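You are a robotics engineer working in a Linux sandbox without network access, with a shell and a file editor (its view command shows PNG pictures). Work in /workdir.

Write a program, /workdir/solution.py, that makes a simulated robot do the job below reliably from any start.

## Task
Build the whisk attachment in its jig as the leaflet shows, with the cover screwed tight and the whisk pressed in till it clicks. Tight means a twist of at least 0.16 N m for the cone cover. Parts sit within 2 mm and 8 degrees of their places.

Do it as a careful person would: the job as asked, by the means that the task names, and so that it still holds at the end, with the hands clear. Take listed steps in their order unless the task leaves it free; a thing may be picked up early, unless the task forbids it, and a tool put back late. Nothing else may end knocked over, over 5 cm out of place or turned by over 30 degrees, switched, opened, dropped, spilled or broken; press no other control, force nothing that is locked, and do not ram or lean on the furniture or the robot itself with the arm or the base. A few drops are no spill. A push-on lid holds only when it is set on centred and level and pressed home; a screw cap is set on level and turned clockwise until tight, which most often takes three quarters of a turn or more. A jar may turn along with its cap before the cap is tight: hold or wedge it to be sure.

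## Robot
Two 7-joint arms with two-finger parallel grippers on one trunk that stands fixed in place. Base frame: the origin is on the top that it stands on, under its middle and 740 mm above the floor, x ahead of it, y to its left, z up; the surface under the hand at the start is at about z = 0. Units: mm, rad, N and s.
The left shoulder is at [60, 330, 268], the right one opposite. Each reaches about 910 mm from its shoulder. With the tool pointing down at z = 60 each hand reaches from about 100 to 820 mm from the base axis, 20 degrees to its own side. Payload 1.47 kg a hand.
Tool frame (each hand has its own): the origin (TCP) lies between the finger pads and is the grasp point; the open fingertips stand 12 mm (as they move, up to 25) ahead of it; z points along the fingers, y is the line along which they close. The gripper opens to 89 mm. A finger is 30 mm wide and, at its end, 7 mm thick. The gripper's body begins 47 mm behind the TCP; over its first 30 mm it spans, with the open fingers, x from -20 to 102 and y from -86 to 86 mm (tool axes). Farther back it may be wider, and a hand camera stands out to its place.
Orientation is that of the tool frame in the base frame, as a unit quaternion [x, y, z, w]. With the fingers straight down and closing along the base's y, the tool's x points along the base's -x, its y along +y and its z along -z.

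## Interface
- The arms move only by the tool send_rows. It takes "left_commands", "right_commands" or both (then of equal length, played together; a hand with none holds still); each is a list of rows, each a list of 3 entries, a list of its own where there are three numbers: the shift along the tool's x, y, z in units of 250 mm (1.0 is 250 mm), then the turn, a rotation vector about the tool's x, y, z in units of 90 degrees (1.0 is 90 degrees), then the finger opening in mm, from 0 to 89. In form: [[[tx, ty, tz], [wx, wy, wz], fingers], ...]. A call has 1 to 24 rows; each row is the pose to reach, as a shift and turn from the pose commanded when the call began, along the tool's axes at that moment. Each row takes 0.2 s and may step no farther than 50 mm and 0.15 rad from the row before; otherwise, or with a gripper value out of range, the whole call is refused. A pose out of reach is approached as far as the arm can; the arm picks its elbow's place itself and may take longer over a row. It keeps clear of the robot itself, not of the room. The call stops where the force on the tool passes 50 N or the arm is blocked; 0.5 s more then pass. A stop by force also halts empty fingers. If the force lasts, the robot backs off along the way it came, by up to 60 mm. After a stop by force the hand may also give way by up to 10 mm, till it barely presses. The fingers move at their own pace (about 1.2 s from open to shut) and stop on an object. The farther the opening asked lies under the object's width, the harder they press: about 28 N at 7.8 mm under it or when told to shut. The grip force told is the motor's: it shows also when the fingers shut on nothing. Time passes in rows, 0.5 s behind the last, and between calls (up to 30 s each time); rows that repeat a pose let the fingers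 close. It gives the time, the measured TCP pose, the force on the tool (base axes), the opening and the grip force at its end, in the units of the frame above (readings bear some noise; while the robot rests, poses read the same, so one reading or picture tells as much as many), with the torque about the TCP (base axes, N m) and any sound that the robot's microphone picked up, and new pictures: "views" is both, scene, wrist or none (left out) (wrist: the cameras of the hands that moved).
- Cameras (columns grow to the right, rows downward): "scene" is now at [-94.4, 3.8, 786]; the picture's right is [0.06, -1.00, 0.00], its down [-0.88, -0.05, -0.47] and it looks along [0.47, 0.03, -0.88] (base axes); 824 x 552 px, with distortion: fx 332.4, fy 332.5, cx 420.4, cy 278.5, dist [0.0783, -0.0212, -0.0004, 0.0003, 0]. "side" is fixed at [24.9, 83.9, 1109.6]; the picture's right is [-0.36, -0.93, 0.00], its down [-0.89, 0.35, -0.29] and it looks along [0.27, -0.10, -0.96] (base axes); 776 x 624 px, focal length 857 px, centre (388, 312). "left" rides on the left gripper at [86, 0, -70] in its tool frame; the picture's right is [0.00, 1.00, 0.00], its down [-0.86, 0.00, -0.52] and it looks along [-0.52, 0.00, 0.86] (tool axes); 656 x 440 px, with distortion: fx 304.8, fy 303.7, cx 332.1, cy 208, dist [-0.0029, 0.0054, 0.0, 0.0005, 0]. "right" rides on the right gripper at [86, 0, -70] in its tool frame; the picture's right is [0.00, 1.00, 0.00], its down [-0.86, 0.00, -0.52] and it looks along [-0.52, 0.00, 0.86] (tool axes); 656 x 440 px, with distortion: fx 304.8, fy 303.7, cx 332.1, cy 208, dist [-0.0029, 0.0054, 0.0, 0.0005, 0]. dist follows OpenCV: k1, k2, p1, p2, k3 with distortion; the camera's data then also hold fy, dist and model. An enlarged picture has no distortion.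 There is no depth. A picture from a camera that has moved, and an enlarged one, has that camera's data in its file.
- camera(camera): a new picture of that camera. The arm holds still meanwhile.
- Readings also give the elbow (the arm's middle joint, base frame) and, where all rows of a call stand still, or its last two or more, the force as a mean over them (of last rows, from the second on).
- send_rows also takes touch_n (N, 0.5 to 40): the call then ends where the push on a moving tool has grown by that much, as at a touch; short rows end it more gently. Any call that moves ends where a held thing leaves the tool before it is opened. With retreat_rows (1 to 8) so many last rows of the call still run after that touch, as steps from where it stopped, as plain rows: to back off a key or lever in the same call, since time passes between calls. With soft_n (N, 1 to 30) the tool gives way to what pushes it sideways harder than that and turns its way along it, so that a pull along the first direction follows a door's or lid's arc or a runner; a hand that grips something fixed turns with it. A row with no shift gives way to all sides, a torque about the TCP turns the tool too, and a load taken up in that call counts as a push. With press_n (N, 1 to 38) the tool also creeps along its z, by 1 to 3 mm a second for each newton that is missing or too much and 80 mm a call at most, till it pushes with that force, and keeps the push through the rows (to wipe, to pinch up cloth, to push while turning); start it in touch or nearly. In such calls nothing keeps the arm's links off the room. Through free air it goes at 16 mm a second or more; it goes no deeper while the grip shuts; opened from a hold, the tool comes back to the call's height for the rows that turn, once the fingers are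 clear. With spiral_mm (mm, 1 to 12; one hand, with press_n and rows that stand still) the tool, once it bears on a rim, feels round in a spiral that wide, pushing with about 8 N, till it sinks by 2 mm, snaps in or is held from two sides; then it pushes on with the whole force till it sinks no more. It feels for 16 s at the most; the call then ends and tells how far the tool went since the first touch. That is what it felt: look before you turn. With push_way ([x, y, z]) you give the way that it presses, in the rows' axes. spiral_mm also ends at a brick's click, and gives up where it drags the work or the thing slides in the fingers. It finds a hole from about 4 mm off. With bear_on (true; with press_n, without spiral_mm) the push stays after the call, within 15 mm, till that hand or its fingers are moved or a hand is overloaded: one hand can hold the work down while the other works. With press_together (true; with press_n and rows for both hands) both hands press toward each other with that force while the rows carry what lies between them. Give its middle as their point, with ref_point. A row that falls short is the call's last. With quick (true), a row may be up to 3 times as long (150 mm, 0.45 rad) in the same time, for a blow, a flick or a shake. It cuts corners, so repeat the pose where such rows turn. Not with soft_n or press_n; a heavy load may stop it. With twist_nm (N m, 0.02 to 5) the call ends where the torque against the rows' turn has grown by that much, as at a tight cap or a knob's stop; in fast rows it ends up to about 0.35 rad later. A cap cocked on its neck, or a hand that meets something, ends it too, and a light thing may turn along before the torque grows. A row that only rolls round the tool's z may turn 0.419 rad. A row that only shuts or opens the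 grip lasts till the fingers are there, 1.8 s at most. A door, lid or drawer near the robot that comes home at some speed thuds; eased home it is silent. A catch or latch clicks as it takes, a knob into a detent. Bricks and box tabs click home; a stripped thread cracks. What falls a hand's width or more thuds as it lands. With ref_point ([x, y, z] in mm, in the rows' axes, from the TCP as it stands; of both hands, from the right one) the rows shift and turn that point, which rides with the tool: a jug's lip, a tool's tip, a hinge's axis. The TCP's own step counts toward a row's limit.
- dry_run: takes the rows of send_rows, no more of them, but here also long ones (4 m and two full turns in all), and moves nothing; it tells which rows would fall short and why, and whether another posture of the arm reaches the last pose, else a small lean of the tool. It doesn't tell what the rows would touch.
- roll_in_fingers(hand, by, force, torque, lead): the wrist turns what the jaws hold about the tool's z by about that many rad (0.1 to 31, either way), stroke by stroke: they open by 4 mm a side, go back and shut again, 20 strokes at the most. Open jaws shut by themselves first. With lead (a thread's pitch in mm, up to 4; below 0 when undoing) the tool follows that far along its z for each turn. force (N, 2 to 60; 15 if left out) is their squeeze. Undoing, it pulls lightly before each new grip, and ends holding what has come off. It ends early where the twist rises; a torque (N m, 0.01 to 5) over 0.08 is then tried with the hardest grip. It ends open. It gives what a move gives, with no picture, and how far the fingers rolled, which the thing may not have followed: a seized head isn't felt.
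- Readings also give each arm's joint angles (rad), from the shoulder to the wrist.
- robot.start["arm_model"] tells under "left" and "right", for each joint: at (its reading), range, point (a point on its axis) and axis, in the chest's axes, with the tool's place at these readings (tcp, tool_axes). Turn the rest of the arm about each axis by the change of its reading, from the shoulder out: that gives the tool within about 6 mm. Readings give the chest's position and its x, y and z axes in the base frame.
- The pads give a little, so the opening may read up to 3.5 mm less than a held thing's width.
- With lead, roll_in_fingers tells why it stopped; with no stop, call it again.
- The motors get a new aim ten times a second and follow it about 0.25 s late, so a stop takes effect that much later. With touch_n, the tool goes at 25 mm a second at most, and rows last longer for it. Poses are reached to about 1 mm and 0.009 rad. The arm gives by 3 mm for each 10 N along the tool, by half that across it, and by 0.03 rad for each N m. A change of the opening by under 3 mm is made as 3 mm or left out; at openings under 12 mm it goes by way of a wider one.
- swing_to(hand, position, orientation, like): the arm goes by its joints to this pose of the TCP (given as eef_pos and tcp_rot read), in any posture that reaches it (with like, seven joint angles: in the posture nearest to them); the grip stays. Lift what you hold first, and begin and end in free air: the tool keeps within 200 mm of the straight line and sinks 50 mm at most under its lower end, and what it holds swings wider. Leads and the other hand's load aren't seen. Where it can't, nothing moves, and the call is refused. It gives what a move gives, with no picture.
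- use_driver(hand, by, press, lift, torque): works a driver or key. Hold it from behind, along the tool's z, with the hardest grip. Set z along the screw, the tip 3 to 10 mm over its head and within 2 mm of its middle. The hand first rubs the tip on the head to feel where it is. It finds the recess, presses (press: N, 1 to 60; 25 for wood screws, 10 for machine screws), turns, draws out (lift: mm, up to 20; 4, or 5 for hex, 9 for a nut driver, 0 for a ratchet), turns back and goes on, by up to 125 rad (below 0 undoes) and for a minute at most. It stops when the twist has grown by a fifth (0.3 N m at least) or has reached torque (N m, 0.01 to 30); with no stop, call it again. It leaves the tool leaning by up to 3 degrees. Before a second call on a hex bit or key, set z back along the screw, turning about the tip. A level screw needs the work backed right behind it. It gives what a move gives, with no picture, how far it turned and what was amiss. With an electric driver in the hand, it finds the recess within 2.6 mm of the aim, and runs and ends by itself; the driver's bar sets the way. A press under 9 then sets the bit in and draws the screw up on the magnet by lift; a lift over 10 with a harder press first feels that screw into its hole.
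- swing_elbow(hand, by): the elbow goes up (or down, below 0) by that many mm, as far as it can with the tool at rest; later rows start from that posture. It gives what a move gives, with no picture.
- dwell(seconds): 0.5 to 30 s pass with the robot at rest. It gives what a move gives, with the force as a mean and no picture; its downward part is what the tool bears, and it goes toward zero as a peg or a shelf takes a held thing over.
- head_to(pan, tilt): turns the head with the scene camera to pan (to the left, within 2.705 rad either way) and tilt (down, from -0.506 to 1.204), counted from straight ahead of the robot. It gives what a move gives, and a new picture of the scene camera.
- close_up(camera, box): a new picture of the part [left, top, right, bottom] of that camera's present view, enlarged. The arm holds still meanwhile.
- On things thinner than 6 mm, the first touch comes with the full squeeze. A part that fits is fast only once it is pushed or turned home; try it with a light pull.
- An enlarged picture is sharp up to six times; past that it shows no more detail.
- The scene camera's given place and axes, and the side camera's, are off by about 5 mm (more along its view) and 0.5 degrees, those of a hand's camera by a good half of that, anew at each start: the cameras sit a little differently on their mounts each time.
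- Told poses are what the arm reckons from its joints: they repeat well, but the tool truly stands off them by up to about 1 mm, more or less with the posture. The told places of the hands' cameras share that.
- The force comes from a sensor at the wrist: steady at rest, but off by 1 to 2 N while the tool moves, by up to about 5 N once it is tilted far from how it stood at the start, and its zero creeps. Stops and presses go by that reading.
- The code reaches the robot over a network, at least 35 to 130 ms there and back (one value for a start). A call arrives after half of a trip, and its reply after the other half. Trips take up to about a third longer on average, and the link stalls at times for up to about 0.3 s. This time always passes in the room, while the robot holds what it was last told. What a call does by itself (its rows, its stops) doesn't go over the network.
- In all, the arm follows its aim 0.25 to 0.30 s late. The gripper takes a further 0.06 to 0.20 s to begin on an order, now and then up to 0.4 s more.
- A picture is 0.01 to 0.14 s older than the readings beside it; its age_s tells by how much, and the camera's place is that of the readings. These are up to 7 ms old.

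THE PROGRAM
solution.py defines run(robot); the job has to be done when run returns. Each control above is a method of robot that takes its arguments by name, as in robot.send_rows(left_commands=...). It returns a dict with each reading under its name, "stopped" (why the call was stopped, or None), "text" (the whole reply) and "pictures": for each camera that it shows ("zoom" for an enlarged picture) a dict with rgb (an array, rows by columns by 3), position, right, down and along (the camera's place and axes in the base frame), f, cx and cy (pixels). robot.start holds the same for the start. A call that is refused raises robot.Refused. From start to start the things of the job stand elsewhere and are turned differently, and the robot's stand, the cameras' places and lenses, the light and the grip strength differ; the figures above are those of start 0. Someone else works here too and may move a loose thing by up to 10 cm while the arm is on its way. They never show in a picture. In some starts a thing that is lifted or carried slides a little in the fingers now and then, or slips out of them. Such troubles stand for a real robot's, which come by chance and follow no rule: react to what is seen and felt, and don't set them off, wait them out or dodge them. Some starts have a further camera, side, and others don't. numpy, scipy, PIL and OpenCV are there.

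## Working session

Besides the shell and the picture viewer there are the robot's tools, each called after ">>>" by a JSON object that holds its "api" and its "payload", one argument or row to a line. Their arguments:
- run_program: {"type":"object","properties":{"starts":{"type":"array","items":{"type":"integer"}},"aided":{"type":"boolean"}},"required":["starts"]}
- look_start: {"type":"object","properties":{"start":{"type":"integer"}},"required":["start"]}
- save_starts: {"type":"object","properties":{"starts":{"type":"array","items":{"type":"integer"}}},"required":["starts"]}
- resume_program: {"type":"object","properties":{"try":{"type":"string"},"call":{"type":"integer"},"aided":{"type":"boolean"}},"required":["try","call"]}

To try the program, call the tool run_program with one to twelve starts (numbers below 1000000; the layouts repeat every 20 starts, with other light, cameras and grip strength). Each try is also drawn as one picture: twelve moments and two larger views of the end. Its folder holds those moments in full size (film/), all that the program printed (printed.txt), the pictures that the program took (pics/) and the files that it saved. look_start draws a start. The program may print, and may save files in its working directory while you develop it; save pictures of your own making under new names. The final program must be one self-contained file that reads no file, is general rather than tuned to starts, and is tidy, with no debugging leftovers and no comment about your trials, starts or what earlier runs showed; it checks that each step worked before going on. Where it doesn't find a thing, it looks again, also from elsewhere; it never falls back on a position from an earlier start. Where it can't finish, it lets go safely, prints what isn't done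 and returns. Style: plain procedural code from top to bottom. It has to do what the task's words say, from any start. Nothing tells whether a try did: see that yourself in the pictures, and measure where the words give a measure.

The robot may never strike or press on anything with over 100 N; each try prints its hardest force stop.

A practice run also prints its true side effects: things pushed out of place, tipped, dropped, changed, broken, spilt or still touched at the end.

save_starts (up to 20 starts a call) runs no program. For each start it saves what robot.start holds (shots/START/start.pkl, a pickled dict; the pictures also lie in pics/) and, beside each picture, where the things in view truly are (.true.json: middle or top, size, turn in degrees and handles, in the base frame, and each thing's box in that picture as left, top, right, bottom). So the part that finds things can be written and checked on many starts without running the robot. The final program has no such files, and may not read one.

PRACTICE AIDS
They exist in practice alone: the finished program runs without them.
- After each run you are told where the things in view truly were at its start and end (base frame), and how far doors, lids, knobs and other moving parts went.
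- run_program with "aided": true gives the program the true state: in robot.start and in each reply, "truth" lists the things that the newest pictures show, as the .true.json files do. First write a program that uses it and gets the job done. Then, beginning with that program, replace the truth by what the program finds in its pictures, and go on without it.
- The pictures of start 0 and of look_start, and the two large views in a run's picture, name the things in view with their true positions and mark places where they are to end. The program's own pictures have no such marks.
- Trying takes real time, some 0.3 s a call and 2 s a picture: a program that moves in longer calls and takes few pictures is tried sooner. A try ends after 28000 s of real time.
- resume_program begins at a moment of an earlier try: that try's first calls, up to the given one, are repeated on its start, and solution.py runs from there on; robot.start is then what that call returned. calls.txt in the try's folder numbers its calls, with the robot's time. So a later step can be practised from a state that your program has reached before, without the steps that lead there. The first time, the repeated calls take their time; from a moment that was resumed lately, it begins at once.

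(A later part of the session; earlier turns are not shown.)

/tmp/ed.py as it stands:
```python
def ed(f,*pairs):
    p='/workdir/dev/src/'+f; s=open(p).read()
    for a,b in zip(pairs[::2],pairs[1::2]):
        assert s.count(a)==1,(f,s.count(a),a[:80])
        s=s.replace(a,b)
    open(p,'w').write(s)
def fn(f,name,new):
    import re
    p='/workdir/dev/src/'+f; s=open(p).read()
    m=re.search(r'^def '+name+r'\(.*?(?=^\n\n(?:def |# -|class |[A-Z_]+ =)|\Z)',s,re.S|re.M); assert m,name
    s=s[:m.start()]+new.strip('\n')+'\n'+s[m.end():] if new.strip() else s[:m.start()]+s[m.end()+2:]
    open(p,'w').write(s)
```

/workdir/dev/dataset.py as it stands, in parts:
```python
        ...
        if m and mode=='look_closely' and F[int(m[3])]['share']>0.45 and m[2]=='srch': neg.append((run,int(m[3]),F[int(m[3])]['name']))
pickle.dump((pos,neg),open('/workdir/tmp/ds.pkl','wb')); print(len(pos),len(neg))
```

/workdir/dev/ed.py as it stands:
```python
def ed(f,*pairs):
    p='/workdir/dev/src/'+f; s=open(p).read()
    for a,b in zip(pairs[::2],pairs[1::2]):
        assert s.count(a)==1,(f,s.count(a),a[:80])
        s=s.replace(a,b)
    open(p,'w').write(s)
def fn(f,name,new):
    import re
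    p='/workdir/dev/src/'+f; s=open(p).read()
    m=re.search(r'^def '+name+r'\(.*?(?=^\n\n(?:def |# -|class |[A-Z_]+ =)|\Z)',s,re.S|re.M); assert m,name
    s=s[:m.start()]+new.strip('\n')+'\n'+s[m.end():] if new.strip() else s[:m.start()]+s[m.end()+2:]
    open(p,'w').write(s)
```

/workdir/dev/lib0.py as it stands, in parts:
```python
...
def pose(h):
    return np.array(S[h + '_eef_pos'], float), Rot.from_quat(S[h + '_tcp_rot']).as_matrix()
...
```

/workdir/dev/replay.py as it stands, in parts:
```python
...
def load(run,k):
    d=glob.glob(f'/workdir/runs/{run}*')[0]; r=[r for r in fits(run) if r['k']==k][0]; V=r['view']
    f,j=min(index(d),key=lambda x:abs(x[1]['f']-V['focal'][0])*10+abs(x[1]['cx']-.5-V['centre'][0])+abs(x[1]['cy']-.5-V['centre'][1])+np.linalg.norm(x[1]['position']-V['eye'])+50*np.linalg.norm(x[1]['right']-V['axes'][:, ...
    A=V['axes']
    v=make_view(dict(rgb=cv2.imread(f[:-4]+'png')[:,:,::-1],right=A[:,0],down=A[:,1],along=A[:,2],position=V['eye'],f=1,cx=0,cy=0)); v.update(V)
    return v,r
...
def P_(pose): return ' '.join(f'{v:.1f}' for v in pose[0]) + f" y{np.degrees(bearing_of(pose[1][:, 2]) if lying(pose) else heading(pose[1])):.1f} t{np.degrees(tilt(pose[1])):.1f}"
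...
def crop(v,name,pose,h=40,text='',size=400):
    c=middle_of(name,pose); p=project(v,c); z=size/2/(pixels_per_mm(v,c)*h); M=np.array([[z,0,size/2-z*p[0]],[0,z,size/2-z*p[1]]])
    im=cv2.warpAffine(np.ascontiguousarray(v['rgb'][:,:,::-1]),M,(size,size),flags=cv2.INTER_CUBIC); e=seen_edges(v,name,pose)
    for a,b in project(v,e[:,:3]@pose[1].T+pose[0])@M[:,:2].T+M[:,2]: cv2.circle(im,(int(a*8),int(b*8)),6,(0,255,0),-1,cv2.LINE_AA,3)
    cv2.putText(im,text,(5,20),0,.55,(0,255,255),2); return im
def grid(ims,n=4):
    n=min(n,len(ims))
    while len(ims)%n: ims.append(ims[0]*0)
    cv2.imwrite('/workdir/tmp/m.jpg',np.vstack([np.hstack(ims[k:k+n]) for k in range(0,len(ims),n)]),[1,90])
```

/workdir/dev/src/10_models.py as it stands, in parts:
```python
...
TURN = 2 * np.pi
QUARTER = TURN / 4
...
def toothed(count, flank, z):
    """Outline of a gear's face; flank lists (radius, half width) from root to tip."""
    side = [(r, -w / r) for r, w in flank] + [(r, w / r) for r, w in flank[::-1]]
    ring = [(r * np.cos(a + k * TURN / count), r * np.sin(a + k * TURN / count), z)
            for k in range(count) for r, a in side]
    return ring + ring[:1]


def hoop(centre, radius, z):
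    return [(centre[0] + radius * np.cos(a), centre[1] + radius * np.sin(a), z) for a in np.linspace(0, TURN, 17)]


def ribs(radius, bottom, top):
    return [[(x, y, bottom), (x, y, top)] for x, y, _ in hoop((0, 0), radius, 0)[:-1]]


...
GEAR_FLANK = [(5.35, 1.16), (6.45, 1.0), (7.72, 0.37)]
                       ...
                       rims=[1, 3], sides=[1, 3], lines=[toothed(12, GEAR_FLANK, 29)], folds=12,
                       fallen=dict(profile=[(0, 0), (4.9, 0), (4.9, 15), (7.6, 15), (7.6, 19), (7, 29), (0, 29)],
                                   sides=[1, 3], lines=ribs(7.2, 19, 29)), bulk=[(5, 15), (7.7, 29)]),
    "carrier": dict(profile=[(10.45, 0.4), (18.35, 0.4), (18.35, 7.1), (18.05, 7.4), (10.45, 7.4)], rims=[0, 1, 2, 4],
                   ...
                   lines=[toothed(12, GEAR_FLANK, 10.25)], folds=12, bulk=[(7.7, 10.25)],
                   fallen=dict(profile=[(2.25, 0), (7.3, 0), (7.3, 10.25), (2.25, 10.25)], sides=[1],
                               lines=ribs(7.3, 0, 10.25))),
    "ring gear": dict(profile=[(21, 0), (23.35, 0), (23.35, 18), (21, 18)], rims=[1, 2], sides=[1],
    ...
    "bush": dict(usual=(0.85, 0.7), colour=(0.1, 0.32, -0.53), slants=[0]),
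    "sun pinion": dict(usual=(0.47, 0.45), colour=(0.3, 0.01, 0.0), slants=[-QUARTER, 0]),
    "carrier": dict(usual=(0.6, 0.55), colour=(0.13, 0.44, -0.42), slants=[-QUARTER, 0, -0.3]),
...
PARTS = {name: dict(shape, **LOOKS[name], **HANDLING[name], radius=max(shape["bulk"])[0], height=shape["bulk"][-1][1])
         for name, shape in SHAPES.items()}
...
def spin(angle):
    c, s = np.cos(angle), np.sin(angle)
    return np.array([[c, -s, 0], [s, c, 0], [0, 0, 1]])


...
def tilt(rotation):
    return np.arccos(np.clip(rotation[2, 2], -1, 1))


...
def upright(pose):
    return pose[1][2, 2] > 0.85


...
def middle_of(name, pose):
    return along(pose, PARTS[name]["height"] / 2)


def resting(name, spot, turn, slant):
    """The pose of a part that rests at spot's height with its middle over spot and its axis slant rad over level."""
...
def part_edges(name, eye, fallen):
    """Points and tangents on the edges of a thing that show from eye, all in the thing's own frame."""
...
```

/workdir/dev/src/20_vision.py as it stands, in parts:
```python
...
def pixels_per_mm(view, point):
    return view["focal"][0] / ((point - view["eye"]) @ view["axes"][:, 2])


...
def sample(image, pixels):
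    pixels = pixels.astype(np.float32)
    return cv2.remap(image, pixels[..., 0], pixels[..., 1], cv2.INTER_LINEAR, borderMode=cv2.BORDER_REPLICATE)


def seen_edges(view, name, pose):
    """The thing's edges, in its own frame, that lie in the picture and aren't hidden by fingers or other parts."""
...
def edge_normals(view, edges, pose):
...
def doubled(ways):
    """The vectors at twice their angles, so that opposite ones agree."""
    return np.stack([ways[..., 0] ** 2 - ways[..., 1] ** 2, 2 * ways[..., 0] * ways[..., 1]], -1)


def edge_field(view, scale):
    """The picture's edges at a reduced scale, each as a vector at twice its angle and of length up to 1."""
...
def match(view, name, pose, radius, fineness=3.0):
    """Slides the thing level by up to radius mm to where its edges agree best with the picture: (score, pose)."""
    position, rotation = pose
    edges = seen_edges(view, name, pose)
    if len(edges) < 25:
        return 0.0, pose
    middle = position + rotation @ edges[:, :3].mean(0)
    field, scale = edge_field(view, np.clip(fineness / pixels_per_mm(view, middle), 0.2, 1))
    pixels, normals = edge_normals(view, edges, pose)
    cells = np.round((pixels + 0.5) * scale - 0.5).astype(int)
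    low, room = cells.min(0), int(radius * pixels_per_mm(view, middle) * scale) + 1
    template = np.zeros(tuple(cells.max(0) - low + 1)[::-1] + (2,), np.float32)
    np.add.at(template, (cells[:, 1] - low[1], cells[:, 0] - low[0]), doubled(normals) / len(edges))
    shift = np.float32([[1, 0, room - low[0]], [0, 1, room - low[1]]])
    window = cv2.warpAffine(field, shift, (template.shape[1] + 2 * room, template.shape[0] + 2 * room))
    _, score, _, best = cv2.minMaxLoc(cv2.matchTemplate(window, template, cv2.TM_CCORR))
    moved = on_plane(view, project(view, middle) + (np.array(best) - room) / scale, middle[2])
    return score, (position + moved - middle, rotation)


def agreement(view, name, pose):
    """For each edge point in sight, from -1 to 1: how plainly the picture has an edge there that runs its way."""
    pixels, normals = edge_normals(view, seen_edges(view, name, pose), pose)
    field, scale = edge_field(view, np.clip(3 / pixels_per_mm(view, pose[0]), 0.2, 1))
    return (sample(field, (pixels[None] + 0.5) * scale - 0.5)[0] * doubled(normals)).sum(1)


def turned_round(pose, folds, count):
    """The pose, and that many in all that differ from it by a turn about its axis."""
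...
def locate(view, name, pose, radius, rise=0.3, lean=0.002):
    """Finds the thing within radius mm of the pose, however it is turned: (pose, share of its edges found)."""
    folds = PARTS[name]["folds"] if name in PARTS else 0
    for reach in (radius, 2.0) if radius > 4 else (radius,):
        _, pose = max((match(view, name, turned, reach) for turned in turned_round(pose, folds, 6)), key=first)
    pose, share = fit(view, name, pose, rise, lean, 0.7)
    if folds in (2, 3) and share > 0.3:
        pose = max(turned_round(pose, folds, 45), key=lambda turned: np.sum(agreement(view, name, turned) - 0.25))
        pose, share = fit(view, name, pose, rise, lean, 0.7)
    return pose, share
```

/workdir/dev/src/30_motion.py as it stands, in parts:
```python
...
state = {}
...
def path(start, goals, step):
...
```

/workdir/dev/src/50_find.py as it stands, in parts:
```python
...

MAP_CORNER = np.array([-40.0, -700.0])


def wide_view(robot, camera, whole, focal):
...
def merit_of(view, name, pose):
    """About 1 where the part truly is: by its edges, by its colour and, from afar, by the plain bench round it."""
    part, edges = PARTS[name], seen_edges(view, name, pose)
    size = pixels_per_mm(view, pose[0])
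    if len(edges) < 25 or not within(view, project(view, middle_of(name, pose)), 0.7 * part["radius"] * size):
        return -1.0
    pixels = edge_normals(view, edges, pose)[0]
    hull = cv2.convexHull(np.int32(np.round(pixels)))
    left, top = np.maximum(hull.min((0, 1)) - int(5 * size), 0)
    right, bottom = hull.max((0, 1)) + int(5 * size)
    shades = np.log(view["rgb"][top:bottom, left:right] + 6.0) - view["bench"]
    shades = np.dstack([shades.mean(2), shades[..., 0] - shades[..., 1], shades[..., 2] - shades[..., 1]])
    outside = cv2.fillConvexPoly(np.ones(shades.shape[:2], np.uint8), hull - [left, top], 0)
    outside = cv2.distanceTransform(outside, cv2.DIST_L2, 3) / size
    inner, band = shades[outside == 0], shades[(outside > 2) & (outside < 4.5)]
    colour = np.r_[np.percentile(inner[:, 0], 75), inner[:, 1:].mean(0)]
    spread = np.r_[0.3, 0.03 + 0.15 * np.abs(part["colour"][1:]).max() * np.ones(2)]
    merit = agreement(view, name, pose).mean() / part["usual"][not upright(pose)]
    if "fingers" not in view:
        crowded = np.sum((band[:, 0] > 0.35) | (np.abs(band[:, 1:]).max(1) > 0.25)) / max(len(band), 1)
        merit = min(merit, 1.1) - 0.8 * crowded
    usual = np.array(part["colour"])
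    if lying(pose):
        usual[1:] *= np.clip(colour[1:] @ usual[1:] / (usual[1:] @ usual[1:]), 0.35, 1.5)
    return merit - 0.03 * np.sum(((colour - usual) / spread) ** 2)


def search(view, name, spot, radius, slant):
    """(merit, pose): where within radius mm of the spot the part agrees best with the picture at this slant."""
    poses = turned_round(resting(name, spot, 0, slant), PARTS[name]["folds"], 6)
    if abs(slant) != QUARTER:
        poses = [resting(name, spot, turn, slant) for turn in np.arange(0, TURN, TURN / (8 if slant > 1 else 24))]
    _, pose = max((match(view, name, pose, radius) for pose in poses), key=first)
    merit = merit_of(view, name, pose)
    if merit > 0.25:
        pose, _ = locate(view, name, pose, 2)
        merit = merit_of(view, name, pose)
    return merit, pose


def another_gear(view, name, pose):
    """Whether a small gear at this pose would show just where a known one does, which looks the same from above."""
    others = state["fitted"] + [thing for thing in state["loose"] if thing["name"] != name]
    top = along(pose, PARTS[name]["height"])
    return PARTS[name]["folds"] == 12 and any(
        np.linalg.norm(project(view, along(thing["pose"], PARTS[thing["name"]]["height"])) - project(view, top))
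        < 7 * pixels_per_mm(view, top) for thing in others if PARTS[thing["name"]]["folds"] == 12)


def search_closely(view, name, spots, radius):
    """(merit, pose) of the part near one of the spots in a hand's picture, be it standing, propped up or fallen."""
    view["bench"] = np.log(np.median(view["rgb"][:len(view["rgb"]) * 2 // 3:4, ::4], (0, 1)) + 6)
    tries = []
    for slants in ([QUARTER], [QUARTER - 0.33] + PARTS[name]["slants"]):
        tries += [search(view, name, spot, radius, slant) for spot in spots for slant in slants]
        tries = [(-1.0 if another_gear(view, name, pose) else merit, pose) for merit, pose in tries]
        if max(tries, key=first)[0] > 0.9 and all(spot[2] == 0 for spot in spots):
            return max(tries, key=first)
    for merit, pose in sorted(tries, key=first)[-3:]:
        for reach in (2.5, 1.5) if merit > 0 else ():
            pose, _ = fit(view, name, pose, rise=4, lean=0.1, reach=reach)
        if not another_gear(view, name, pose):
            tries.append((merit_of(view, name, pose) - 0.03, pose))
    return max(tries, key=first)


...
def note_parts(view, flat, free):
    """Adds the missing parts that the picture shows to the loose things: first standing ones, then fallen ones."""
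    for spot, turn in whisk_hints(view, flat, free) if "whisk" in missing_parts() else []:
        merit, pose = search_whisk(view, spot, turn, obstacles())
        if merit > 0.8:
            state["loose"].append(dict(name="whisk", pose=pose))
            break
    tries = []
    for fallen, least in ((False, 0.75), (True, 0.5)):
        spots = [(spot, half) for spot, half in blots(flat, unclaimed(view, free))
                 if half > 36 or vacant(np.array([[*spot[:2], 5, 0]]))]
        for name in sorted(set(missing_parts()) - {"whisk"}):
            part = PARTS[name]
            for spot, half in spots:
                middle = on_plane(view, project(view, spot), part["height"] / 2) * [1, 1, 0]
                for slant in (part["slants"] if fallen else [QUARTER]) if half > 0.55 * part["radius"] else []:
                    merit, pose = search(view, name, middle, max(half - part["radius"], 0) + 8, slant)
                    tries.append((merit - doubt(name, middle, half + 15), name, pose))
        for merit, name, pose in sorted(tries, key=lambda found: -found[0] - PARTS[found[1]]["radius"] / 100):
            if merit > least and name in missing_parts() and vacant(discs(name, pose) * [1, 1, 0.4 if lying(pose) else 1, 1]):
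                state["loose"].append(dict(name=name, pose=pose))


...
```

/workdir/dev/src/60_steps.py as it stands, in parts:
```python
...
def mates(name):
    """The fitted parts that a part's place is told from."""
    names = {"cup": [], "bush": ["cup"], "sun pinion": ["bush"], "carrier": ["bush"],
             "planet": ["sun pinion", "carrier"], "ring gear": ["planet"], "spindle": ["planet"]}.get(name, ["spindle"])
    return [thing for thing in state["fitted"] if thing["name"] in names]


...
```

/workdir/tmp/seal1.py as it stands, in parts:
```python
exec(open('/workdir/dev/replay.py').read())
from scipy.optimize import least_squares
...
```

View /workdir/tmp/m.jpg

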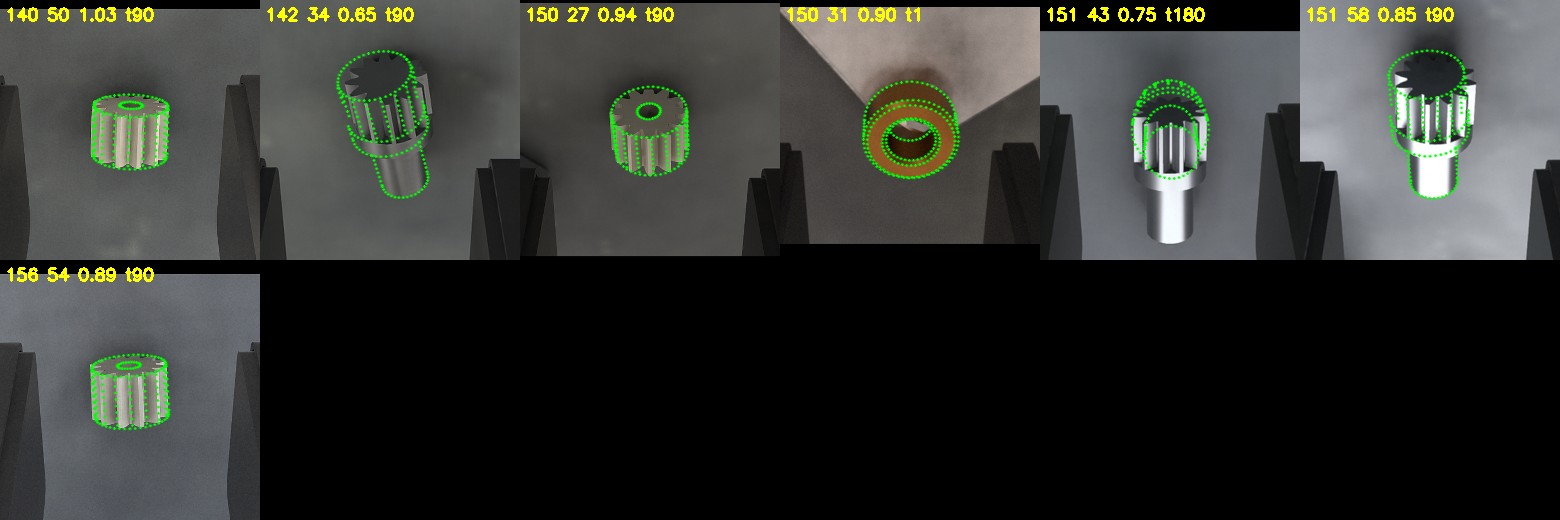

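```bash
cd /workdir; export OMP_NUM_THREADS=1; cat > tmp/v.py <<'E'
exec(open('/workdir/dev/replay.py').read())
pos,neg=pickle.load(open('/workdir/tmp/ds.pkl','rb'))
def feats(run,k,name):
    v,r=load(run,k); pose=r['out']; e=seen_edges(v,name,pose)
    if len(e)<25: return None
    a=agreement(v,name,pose); d=doubled(edge_normals(v,e,pose)[1])
    us=np.array([[np.cos(t),np.sin(t)] for t in np.arange(8)*TURN/8]); w=((1+d@us.T)/2)**2
    bal=((w*a[:,None]).sum(0)/(w.sum(0)+3)).min()
    full=len(part_edges(name,(v['eye']-pose[0])@pose[1],not upright(pose)))
    return r['share'],a.mean(),bal,len(e)/full,np.degrees(tilt(pose[1]))
import collections
R=collections.defaultdict(list)
for tag,S in (('pos',pos[::2]+[p for p in pos if p[0][-3:] in('140','142','150','151','156') and p[2] in('planet','sun pinion')]),('neg',[n for n in neg if '134' not in n[0]])):
    for run,k,name in S:
        f=feats(run,k,name)
        if f: R[name,f[4]>32,tag].append(f+(k,int(run[-3:])))
for key in sorted(R):
    A=np.array(R[key]); print(key,len(A),' | '.join(f"{n} {A[:,i].min():.2f} {np.median(A[:,i]):.2f} {A[:,i].max():.2f}" for i,n in enumerate(['merit','agr','bal','vis'])))
    if key[2]=='neg': print('     ',np.round(A[np.argsort(-A[:,2])[:4]],2).tolist())
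E
time python tmp/v.py
```

```text
('bearing', np.False_, 'pos') 14 merit 1.03 1.09 1.17 | agr 0.76 0.82 0.87 | bal 0.68 0.77 0.82 | vis 1.00 1.00 1.00
('bush', np.False_, 'pos') 18 merit 0.86 1.04 1.08 | agr 0.79 0.89 0.93 | bal 0.72 0.84 0.89 | vis 1.00 1.00 1.00
('carrier', np.False_, 'neg') 11 merit 0.61 0.76 1.23 | agr 0.38 0.46 0.75 | bal 0.30 0.40 0.72 | vis 1.00 1.00 1.00
      [[1.23, 0.75, 0.72, 1.0, 18.95, 967.0, 144.0], [0.86, 0.52, 0.45, 1.0, 18.9, 1169.0, 144.0], [0.78, 0.47, 0.41, 1.0, 18.87, 1153.0, 144.0], [0.77, 0.46, 0.4, 1.0, 0.03, 1138.0, 144.0]]
('carrier', np.False_, 'pos') 11 merit 1.04 1.19 1.27 | agr 0.64 0.72 0.76 | bal 0.59 0.69 0.73 | vis 1.00 1.00 1.00
('carrier', np.True_, 'neg') 7 merit 0.46 0.88 1.08 | agr 0.40 0.50 0.60 | bal -0.16 0.38 0.53 | vis 0.97 1.00 1.00
      [[1.07, 0.6, 0.53, 1.0, 179.98, 1166.0, 144.0], [1.08, 0.6, 0.53, 1.0, 179.98, 1170.0, 144.0], [1.07, 0.59, 0.53, 1.0, 179.98, 1154.0, 144.0], [0.88, 0.5, 0.38, 1.0, 179.98, 968.0, 144.0]]
('cover', np.False_, 'pos') 10 merit 0.97 1.02 1.10 | agr 0.75 0.80 0.85 | bal 0.70 0.75 0.81 | vis 1.00 1.00 1.00
('cup', np.False_, 'pos') 15 merit 1.00 1.06 1.10 | agr 0.69 0.74 0.78 | bal 0.64 0.71 0.76 | vis 1.00 1.00 1.00
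('planet', np.False_, 'pos') 67 merit 1.07 2.00 2.21 | agr 0.53 0.77 0.85 | bal 0.34 0.68 0.76 | vis 1.00 1.00 1.00
('planet', np.True_, 'pos') 5 merit 0.89 0.94 1.03 | agr 0.45 0.48 0.52 | bal 0.28 0.30 0.41 | vis 1.00 1.00 1.00
('ring gear', np.False_, 'pos') 12 merit 1.09 1.38 1.40 | agr 0.81 0.84 0.85 | bal 0.77 0.80 0.81 | vis 1.00 1.00 1.00
('seal', np.False_, 'neg') 4 merit 0.58 0.62 0.63 | agr 0.50 0.53 0.54 | bal 0.30 0.40 0.48 | vis 0.35 0.42 0.47
      [[0.63, 0.53, 0.48, 0.46, 18.91, 278.0, 141.0], [0.62, 0.53, 0.47, 0.47, 18.91, 543.0, 141.0], [0.63, 0.54, 0.34, 0.35, 0.0, 261.0, 141.0], [0.58, 0.5, 0.3, 0.37, 0.0, 526.0, 141.0]]
('seal', np.False_, 'pos') 17 merit 0.94 1.03 1.06 | agr 0.82 0.89 0.91 | bal 0.75 0.82 0.86 | vis 1.00 1.00 1.00
('seal', np.True_, 'neg') 55 merit 0.45 0.52 1.02 | agr 0.39 0.44 0.86 | bal -0.22 -0.11 0.24 | vis 0.17 1.00 1.00
      [[0.79, 0.83, 0.24, 0.29, 90.0, 316.0, 156.0], [0.72, 0.79, 0.19, 0.28, 90.0, 634.0, 156.0], [1.02, 0.86, 0.18, 0.2, 90.0, 213.0, 156.0], [0.77, 0.83, 0.17, 0.25, 90.0, 376.0, 156.0]]
('spacer', np.False_, 'pos') 12 merit 0.94 1.02 1.06 | agr 0.84 0.87 0.89 | bal 0.79 0.81 0.83 | vis 1.00 1.00 1.00
('spindle', np.False_, 'pos') 16 merit 1.06 1.13 1.17 | agr 0.77 0.83 0.85 | bal 0.69 0.79 0.81 | vis 1.00 1.00 1.00
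('spindle', np.True_, 'neg') 77 merit 0.45 0.74 1.09 | agr 0.28 0.46 0.68 | bal -0.28 -0.03 0.31 | vis 0.78 0.96 1.00
      [[0.58, 0.35, 0.31, 1.0, 110.63, 787.0, 150.0], [0.59, 0.36, 0.31, 1.0, 110.64, 515.0, 150.0], [0.55, 0.33, 0.3, 1.0, 110.64, 243.0, 150.0], [0.64, 0.39, 0.26, 1.0, 110.65, 346.0, 150.0]]
('sun pinion', np.False_, 'neg') 7 merit 0.46 0.51 0.58 | agr 0.22 0.29 0.40 | bal 0.07 0.13 0.35 | vis 0.67 1.00 1.00
      [[0.58, 0.4, 0.35, 1.0, 0.0, 814.0, 155.0], [0.58, 0.4, 0.33, 1.0, 0.0, 978.0, 155.0], [0.51, 0.35, 0.27, 1.0, 18.91, 989.0, 155.0], [0.46, 0.27, 0.13, 0.72, 18.91, 971.0, 155.0]]
('sun pinion', np.False_, 'pos') 31 merit 1.07 1.52 1.69 | agr 0.54 0.73 0.81 | bal 0.47 0.64 0.74 | vis 1.00 1.00 1.00
('sun pinion', np.True_, 'neg') 31 merit 0.46 0.62 1.08 | agr 0.22 0.33 0.54 | bal -0.29 0.08 0.31 | vis 0.18 1.00 1.00
      [[1.03, 0.46, 0.31, 1.0, 90.0, 970.0, 155.0], [0.91, 0.41, 0.26, 1.0, 90.0, 805.0, 155.0], [0.77, 0.35, 0.23, 1.0, 90.0, 865.0, 155.0], [0.62, 0.35, 0.22, 0.76, 179.99, 870.0, 155.0]]
('sun pinion', np.True_, 'pos') 4 merit 0.65 0.75 0.85 | agr 0.30 0.34 0.39 | bal 0.10 0.10 0.10 | vis 1.00 1.00 1.00
real	0m23.008s
user	0m19.474s
sys	0m2.234s
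```

```bash
cd /workdir; rm -rf dev/src_bak4; cp -r dev/src dev/src_bak4; export OMP_NUM_THREADS=1; cat > tmp/e.py <<'E'
import sys; sys.path.insert(0,'/workdir/dev')
from ed import *
fn('10_models.py','ribs','''
def teeth(bottom, top):
    """The edges of a small gear's teeth as they show from the side."""
    faces = [toothed(12, GEAR_FLANK, z) for z in (bottom, top)]
    return faces + [[a, b] for a, b in zip(*faces) if np.hypot(a[0], a[1]) > 7]
''')
ed('10_models.py','''fallen=dict(profile=[(0, 0), (4.9, 0), (4.9, 15), (7.6, 15), (7.6, 19), (7, 29), (0, 29)],
                                   sides=[1, 3], lines=ribs(7.2, 19, 29)), bulk=[(5, 15), (7.7, 29)]),''','''fallen=dict(profile=[(0, 0), (4.9, 0), (4.9, 15), (7.6, 15), (7.6, 19), (7, 19), (7, 29),
                                            (0, 29)], rims=[1, 2, 3, 4], sides=[1, 3], lines=teeth(19, 29)),
                       bulk=[(5, 15), (7.7, 29)]),''',
'''fallen=dict(profile=[(2.25, 0), (7.3, 0), (7.3, 10.25), (2.25, 10.25)], sides=[1],
                               lines=ribs(7.3, 0, 10.25))),''','''fallen=dict(profile=[(2.25, 0), (7, 0), (7, 10.25), (2.25, 10.25)], rims=[0, 3],
                               lines=teeth(0, 10.25))),''')
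fn('20_vision.py','agreement','''
def agreement(view, name, pose):
    """For each edge point in sight, from -1 to 1: how plainly the picture has an edge there that runs its way.
    Gives these and the points' doubled normals."""
    pixels, normals = edge_normals(view, seen_edges(view, name, pose), pose)
    field, scale = edge_field(view, np.clip(3 / pixels_per_mm(view, pose[0]), 0.2, 1))
    return (sample(field, (pixels[None] + 0.5) * scale - 0.5)[0] * doubled(normals)).sum(1), doubled(normals)
''')
ed('20_vision.py','np.sum(agreement(view, name, turned) - 0.25)','np.sum(agreement(view, name, turned)[0] - 0.25)')
ed('50_find.py','''    merit = agreement(view, name, pose).mean() / part["usual"][not upright(pose)]
''','''    agreed, ways = agreement(view, name, pose)
    weights = (1 + ways @ np.array(hoop((0, 0), 1, 0))[:, :2].T) ** 2
    weakest = (agreed @ weights / (weights.sum(0) + 12)).min()
    shown = len(edges) / len(seen_edges(dict(view, solids=[], fingers=[]), name, pose))
    merit = min(agreed.mean(), weakest + 0.15) / part["usual"][not upright(pose)] * min(1, shown + 0.4)
''')
fn('50_find.py','search','''
def search(view, name, spot, radius, slant):
    """(merit, pose): where within radius mm of the spot the part agrees best with the picture at about this slant."""
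    period = TURN / PARTS[name]["folds"] if PARTS[name]["folds"] else 0

    def trial(middle, radius, angles, fineness=3.0):
        position, rotation = resting(name, np.r_[middle[:2], spot[2]], angles[0], angles[1])
        return *match(view, name, (position, rotation @ spin(angles[2])), radius, fineness), angles

    twists = np.unique(np.arange(6) * period / 6)
    if abs(slant) == QUARTER:
        _, pose, _ = max((trial(spot, radius, (0, slant, twist)) for twist in twists), key=first)
    else:
        turns = np.arange(0, TURN, TURN / (8 if slant > 1 else 24))
        _, pose, angles = max((trial(spot, radius, np.array([turn, slant, twist]), 1.6)
                               for turn in turns for twist in twists[::3]), key=first)
        for size in (1, 1, 0.5, 0.5, 0.25):
            for change in np.diag([0.13 / np.cos(slant), 0.08, period / 4])[:2 + bool(period)] * size:
                _, pose, angles = max((trial(middle_of(name, pose), 3, angles + k * change, 1.6 / size ** 0.5)
                                       for k in (0, -1, 1)), key=first)
    merit = merit_of(view, name, pose)
    if merit > 0.1:
        pose, _ = locate(view, name, pose, 2)
        merit = merit_of(view, name, pose)
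    return merit, pose
''')
E
python tmp/e.py; grep -n "ribs\|GEAR_FLANK =" dev/src/*.py; cat > dev/t_close.py <<'E'
exec(open('/workdir/dev/replay.py').read())
cases=[('034_start140',50),('034_start142',34),('034_start150',27),('034_start150',31),('034_start151',43),('034_start151',58),('034_start156',54),('034_start145',51),('034_start144',41),('034_start144',967),('034_start150',787),('034_start155',970),('034_start155',805),('034_start156',213),('034_start150',170),('034_start141',110),('034_start156',119),('034_start156',121)]
state.update(fitted=[],loose=[]); ims=[]
for run,k in cases:
    v,r=load(run,k); name=r['name']; c=middle_of(name,r['out']); t=time.time()
    spot=np.r_[c[:2],76 if k in(119,121) else 0]
    m,p=search_closely(v,name,[spot],14); print(run,k,name,round(m,2),P_(p),round(time.time()-t,1))
    ims.append(crop(v,name,p,PARTS[name]['radius']+15,f"{run[-3:]} {k} {m:.2f} t{np.degrees(tilt(p[1])):.0f}",260))
grid(ims,6)
E
python dev/t_close.py
```

```text
dev/src/10_models.py:52:GEAR_FLANK = [(5.35, 1.16), (6.45, 1.0), (7.72, 0.37)]
034_start140 50 planet 1.13 474.6 -120.6 7.7 y175.1 t88.9 0.9
034_start142 34 sun pinion 0.98 261.0 4.9 7.0 y-95.3 t87.7 1.3
034_start150 27 planet 1.08 434.9 86.3 7.3 y131.9 t90.0 0.9
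034_start150 31 bush 0.87 422.5 53.1 7.5 y-84.2 t0.7 0.6
034_start151 43 sun pinion 0.31 42.3 -164.3 7.5 y0.8 t88.9 1.4
034_start151 58 sun pinion 0.38 180.7 13.4 -1.0 y-155.6 t14.8 1.6
034_start156 54 planet 0.98 428.0 121.7 7.7 y-0.9 t90.0 1.0
034_start145 51 planet 1.08 510.4 -213.8 7.6 y-140.6 t90.0 1.0
034_start144 41 carrier 0.97 259.4 76.4 5.5 y46.2 t19.0 4.1
034_start144 967 carrier 1.01 258.6 76.4 5.3 y166.9 t17.8 5.0
034_start150 787 spindle 0.29 343.3 -55.8 6.3 y-71.4 t20.1 2.2
034_start155 970 sun pinion 1.09 327.2 -145.2 7.7 y33.3 t90.0 1.5
034_start155 805 sun pinion 0.96 328.5 -144.9 0.7 y35.1 t85.6 1.9
034_start156 213 seal -1.0 360.1 37.3 0.0 y0.0 t0.0 0.3
034_start150 170 spindle 0.25 431.0 -38.6 19.9 y179.7 t110.6 1.9
034_start141 110 seal 0.33 430.3 -79.7 8.0 y-94.3 t43.2 0.4
034_start156 119 seal 0.77 331.5 50.4 83.7 y-138.3 t29.8 2.2
034_start156 121 seal 0.55 330.7 52.1 81.1 y-107.2 t26.9 2.1
```

View /workdir/tmp/m.jpg

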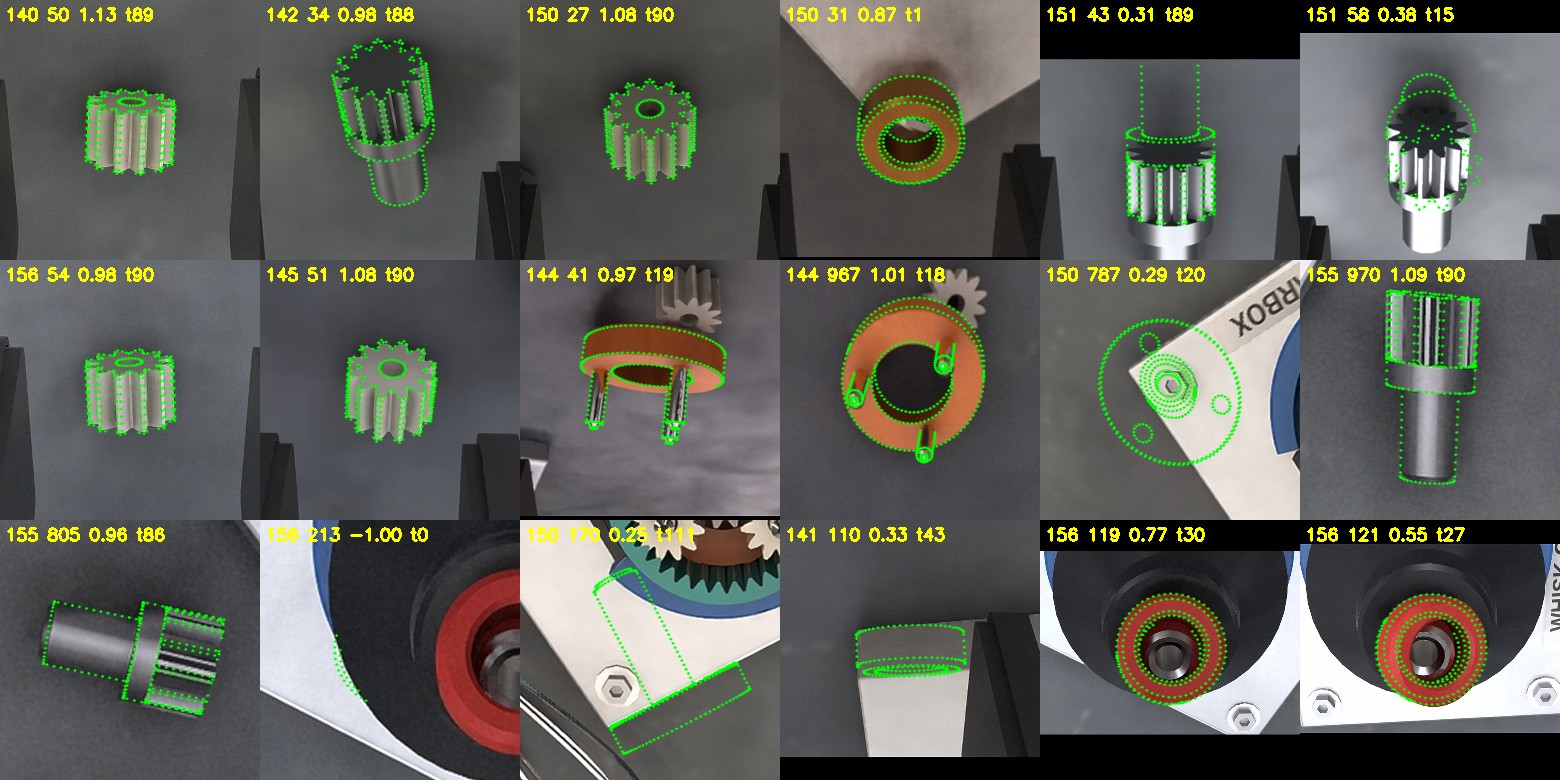

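```bash
cd /workdir; export OMP_NUM_THREADS=1; cat > tmp/v.py <<'E'
exec(open('/workdir/dev/replay.py').read())
state.update(fitted=[],loose=[]); ims=[]
for run,k in [('034_start151',58),('034_start151',43),('034_start142',34)]:
    v,r=load(run,k); name=r['name']; c=middle_of(name,r['out'])*[1,1,0]
    for fin in (1.0,1.6,2.4):
        T=[(*match(v,name,(lambda p:(p[0],p[1]@spin(tw)))(resting(name,c,t,0)),20,fin),t,tw) for t in np.arange(48)*TURN/48 for tw in np.arange(4)*TURN/48]
        T.sort(key=lambda x:-x[0]); print(k,fin,[(round(s,2),round(np.degrees(t)),round(np.degrees(tw))) for s,p,t,tw in T[:7]])
    p,s=locate(v,name,T[0][1],2,lean=0.03); print(s,P_(p),merit_of(v,name,p)); ims.append(crop(v,name,p,22,'',520))
grid(ims,3)
E
python tmp/v.py
```

```text
58 1.0 [(0.37, 15, 15), (0.37, 15, 22), (0.36, 7, 22), (0.36, 15, 0), (0.35, 7, 15), (0.35, 188, 22), (0.34, 195, 15)]
58 1.6 [(0.37, 15, 15), (0.37, 15, 22), (0.36, 7, 22), (0.36, 15, 0), (0.35, 7, 15), (0.35, 188, 22), (0.34, 195, 15)]
58 2.4 [(0.41, 188, 22), (0.4, 188, 15), (0.4, 195, 15), (0.39, 15, 22), (0.38, 195, 22), (0.37, 15, 15), (0.36, 15, 0)]
0.7530499 210.3 19.3 7.6 y-168.9 t90.5 1.1709432873015297
43 1.0 [(0.33, 0, 15), (0.32, 180, 22), (0.32, 180, 0), (0.31, 0, 7), (0.31, 352, 22), (0.31, 7, 15), (0.31, 7, 22)]
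43 1.6 [(0.33, 0, 15), (0.32, 180, 22), (0.32, 180, 0), (0.31, 0, 7), (0.31, 352, 22), (0.31, 7, 15), (0.31, 7, 22)]
43 2.4 [(0.35, 180, 15), (0.35, 0, 15), (0.33, 180, 7), (0.33, 180, 22), (0.32, 180, 0), (0.32, 0, 7), (0.32, 0, 22)]
0.5875901 90.1 -163.9 7.3 y-179.8 t88.8 0.5301052653324378
34 1.0 [(0.32, 262, 0), (0.31, 262, 7), (0.3, 270, 0), (0.26, 270, 7), (0.26, 262, 22), (0.26, 262, 15), (0.26, 90, 7)]
34 1.6 [(0.32, 262, 0), (0.31, 262, 7), (0.3, 270, 0), (0.26, 270, 7), (0.26, 262, 22), (0.26, 262, 15), (0.26, 90, 7)]
34 2.4 [(0.38, 262, 7), (0.36, 262, 0), (0.33, 270, 0), (0.32, 262, 15), (0.31, 270, 7), (0.3, 262, 22), (0.29, 270, 22)]
0.83704823 261.0 5.2 7.7 y-95.1 t90.1 0.9977436287283937
```

View /workdir/tmp/m.jpg

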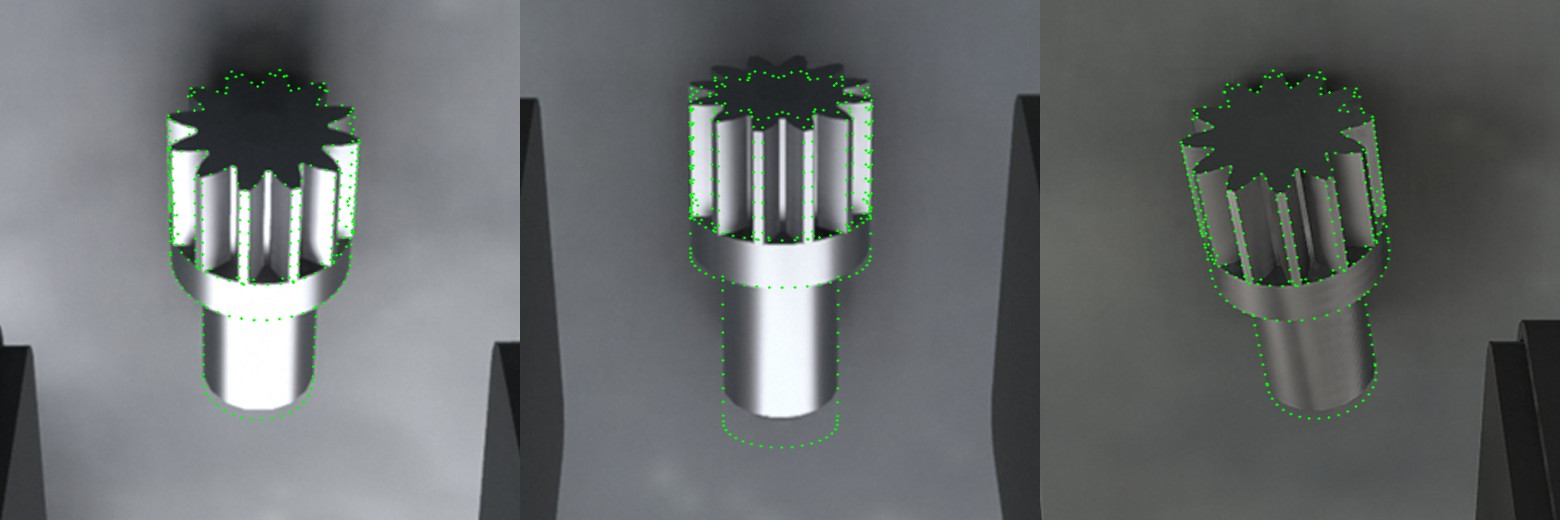

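```bash
cd /workdir; export OMP_NUM_THREADS=1; cat > tmp/e.py <<'E'
import sys; sys.path.insert(0,'/workdir/dev')
from ed import *
ed('10_models.py','''fallen=dict(profile=[(0, 0), (4.9, 0), (4.9, 15), (7.6, 15), (7.6, 19), (7, 19), (7, 29),
                                            (0, 29)], rims=[1, 2, 3, 4], sides=[1, 3], lines=teeth(19, 29)),''','''fallen=dict(profile=[(0, 0), (4.1, 0), (4.9, 0.8), (4.9, 15), (7.6, 15), (7.6, 19), (7, 19),
                                            (7, 29), (0, 29)], rims=[1, 2, 3, 4, 5], sides=[2, 4], lines=teeth(19, 29)),''',
'colour=(0.3, 0.01, 0.0), slants=[-QUARTER, 0])','colour=(0.3, 0.01, 0.0), slants=[-QUARTER, 0, 0.18])')
ed('20_vision.py','np.clip(fineness / pixels_per_mm(view, middle), 0.2, 1)','np.clip(fineness / pixels_per_mm(view, middle), 0.1, 1)')
fn('50_find.py','search','''
def rest_match(view, name, spot, radius, angles, fineness=3.0):
    """(score, pose, angles) of the part resting near the spot at these angles: turn, slant and twist about its axis."""
    position, rotation = resting(name, spot, angles[0], angles[1])
    return *match(view, name, (position, rotation @ spin(angles[2])), radius, fineness), np.array(angles)


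def search(view, name, spot, radius, slant):
    """(merit, pose): where within radius mm of the spot the part agrees best with the picture at about this slant."""
    period = TURN / PARTS[name]["folds"] if PARTS[name]["folds"] else 0
    twists, changes, tries = np.unique(np.arange(6) * period / 6), [], []
    starts = [[(0, slant, twist) for twist in twists]]
    if abs(slant) != QUARTER:
        turns = np.arange(0, np.pi, TURN / (8 if slant > 1 else 24))
        starts = [[(half + turn, slant, twist) for turn in turns for twist in twists[::3]] for half in (0, np.pi)]
        changes = np.diag([0.13 / np.cos(slant), 0.08, period / 4])[:2 + bool(period)]
    for group in starts:
        _, pose, angles = max((rest_match(view, name, spot, radius, angles, 1.6 if len(changes) else 3)
                               for angles in group), key=first)
        for size, change in itertools.product((1, 1, 0.5, 0.25), changes):
            middle = np.r_[middle_of(name, pose)[:2], spot[2]]
            _, pose, angles = max((rest_match(view, name, middle, 3, angles + k * size * change, 1.6 / size ** 0.5)
                                   for k in (0, -1, 1)), key=first)
        if merit_of(view, name, pose) > 0.1:
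            pose, _ = locate(view, name, pose, 2)
        tries.append((merit_of(view, name, pose), pose))
    return max(tries, key=first)
''')
ed('50_find.py','''                for slant in (part["slants"] if fallen else [QUARTER]) if half > 0.55 * part["radius"] else []:''','''                for slant in ([PROPPED] + part["slants"] if fallen else [QUARTER]) * (half > 0.55 * part["radius"]):''',
'for slants in ([QUARTER], [QUARTER - 0.33] + PARTS[name]["slants"]):','for slants in ([QUARTER], [PROPPED] + PARTS[name]["slants"]):',
'MAP_CORNER = np.array([-40.0, -700.0])\n','MAP_CORNER = np.array([-40.0, -700.0])\nPROPPED = QUARTER - 0.33\n')
E
python tmp/e.py; python dev/t_close.py; cat dev/t_scene.py
```

```text
034_start140 50 planet 1.13 464.4 -119.7 7.9 y-4.9 t91.1 1.3
034_start142 34 sun pinion 1.03 261.0 5.3 7.6 y-95.1 t90.0 2.9
034_start150 27 planet 1.08 434.9 86.3 7.3 y131.9 t90.0 1.4
034_start150 31 bush 0.87 422.5 53.1 7.5 y-84.2 t0.7 0.9
034_start151 43 sun pinion 1.16 88.6 -163.9 4.6 y-179.4 t78.5 3.0
034_start151 58 sun pinion 1.29 210.2 19.3 7.4 y-168.9 t90.0 3.0
034_start156 54 planet 0.98 428.0 121.7 7.7 y-0.9 t90.0 1.3
034_start145 51 planet 1.08 502.5 -220.3 7.6 y39.4 t90.0 1.4
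034_start144 41 carrier 0.97 259.4 76.4 5.5 y46.2 t19.0 5.4
034_start144 967 carrier 1.01 258.6 76.4 5.3 y166.9 t17.8 7.2
034_start150 787 spindle 0.34 351.4 -38.9 19.9 y-95.5 t110.6 2.7
034_start155 970 sun pinion 1.06 327.3 -145.0 7.1 y33.1 t87.7 3.3
034_start155 805 sun pinion 0.93 327.1 -145.3 8.2 y34.6 t91.1 3.4
034_start156 213 seal -1.0 360.1 37.3 0.0 y0.0 t0.0 0.4
034_start150 170 spindle 0.25 431.0 -38.6 19.9 y179.7 t110.6 2.4
034_start141 110 seal 0.03 420.0 -90.4 10.5 y176.3 t90.0 0.5
034_start156 119 seal 0.77 331.5 50.4 83.7 y-168.6 t29.8 2.9
034_start156 121 seal 0.52 330.1 51.0 81.7 y-106.7 t18.8 3.1
import sys; sys.path.insert(0,'/workdir/dev'); from sv import *
import collections
sel=[int(a) for a in sys.argv[1:]]
for S,v in list(scenes('026*'))+list(scenes('029*')):
    if sel and S not in sel: continue
    t0=time.time(); T=[t for t in truth(S%20) if t['name'] in NAMES]
    state.clear(); state.update({'fitted':[],'loose':[],'looked in vain':[]}); state['jig']=find_jig(v); state['furniture'],flat,free=find_furniture(v,state['jig'])
    note_parts(v,flat,free); things=state['loose']
    def err(n,p): return min(np.linalg.norm(along(p,PARTS[n]['height']/2)[:2]-t['centre'][:2]) for t in T+[dict(name=k,centre=np.array([999.,999])) for k in NAMES] if NAMES[t['name']]==n)
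    bad=[(t['name'],along(t['pose'],0).round().tolist(),round(np.degrees(tilt(t['pose'][1])))) for t in things if err(t['name'],t['pose'])>24 or (t['name']!='whisk' and not upright(t['pose']))]
    print(S,round(time.time()-t0),'s bad',bad,'miss',missing_parts(),'furn',len(state['furniture']),flush=True)
    pickle.dump(dict(state,plain=cv2.distanceTransform(cv2.medianBlur(free * np.uint8((np.abs(flat.mean(2)) < 0.4) & (np.ptp(flat, axis=2) < 0.2)), 5), cv2.DIST_L2, 3)),open(f'/workdir/tmp/surv{S%20}.pkl','wb'))
```

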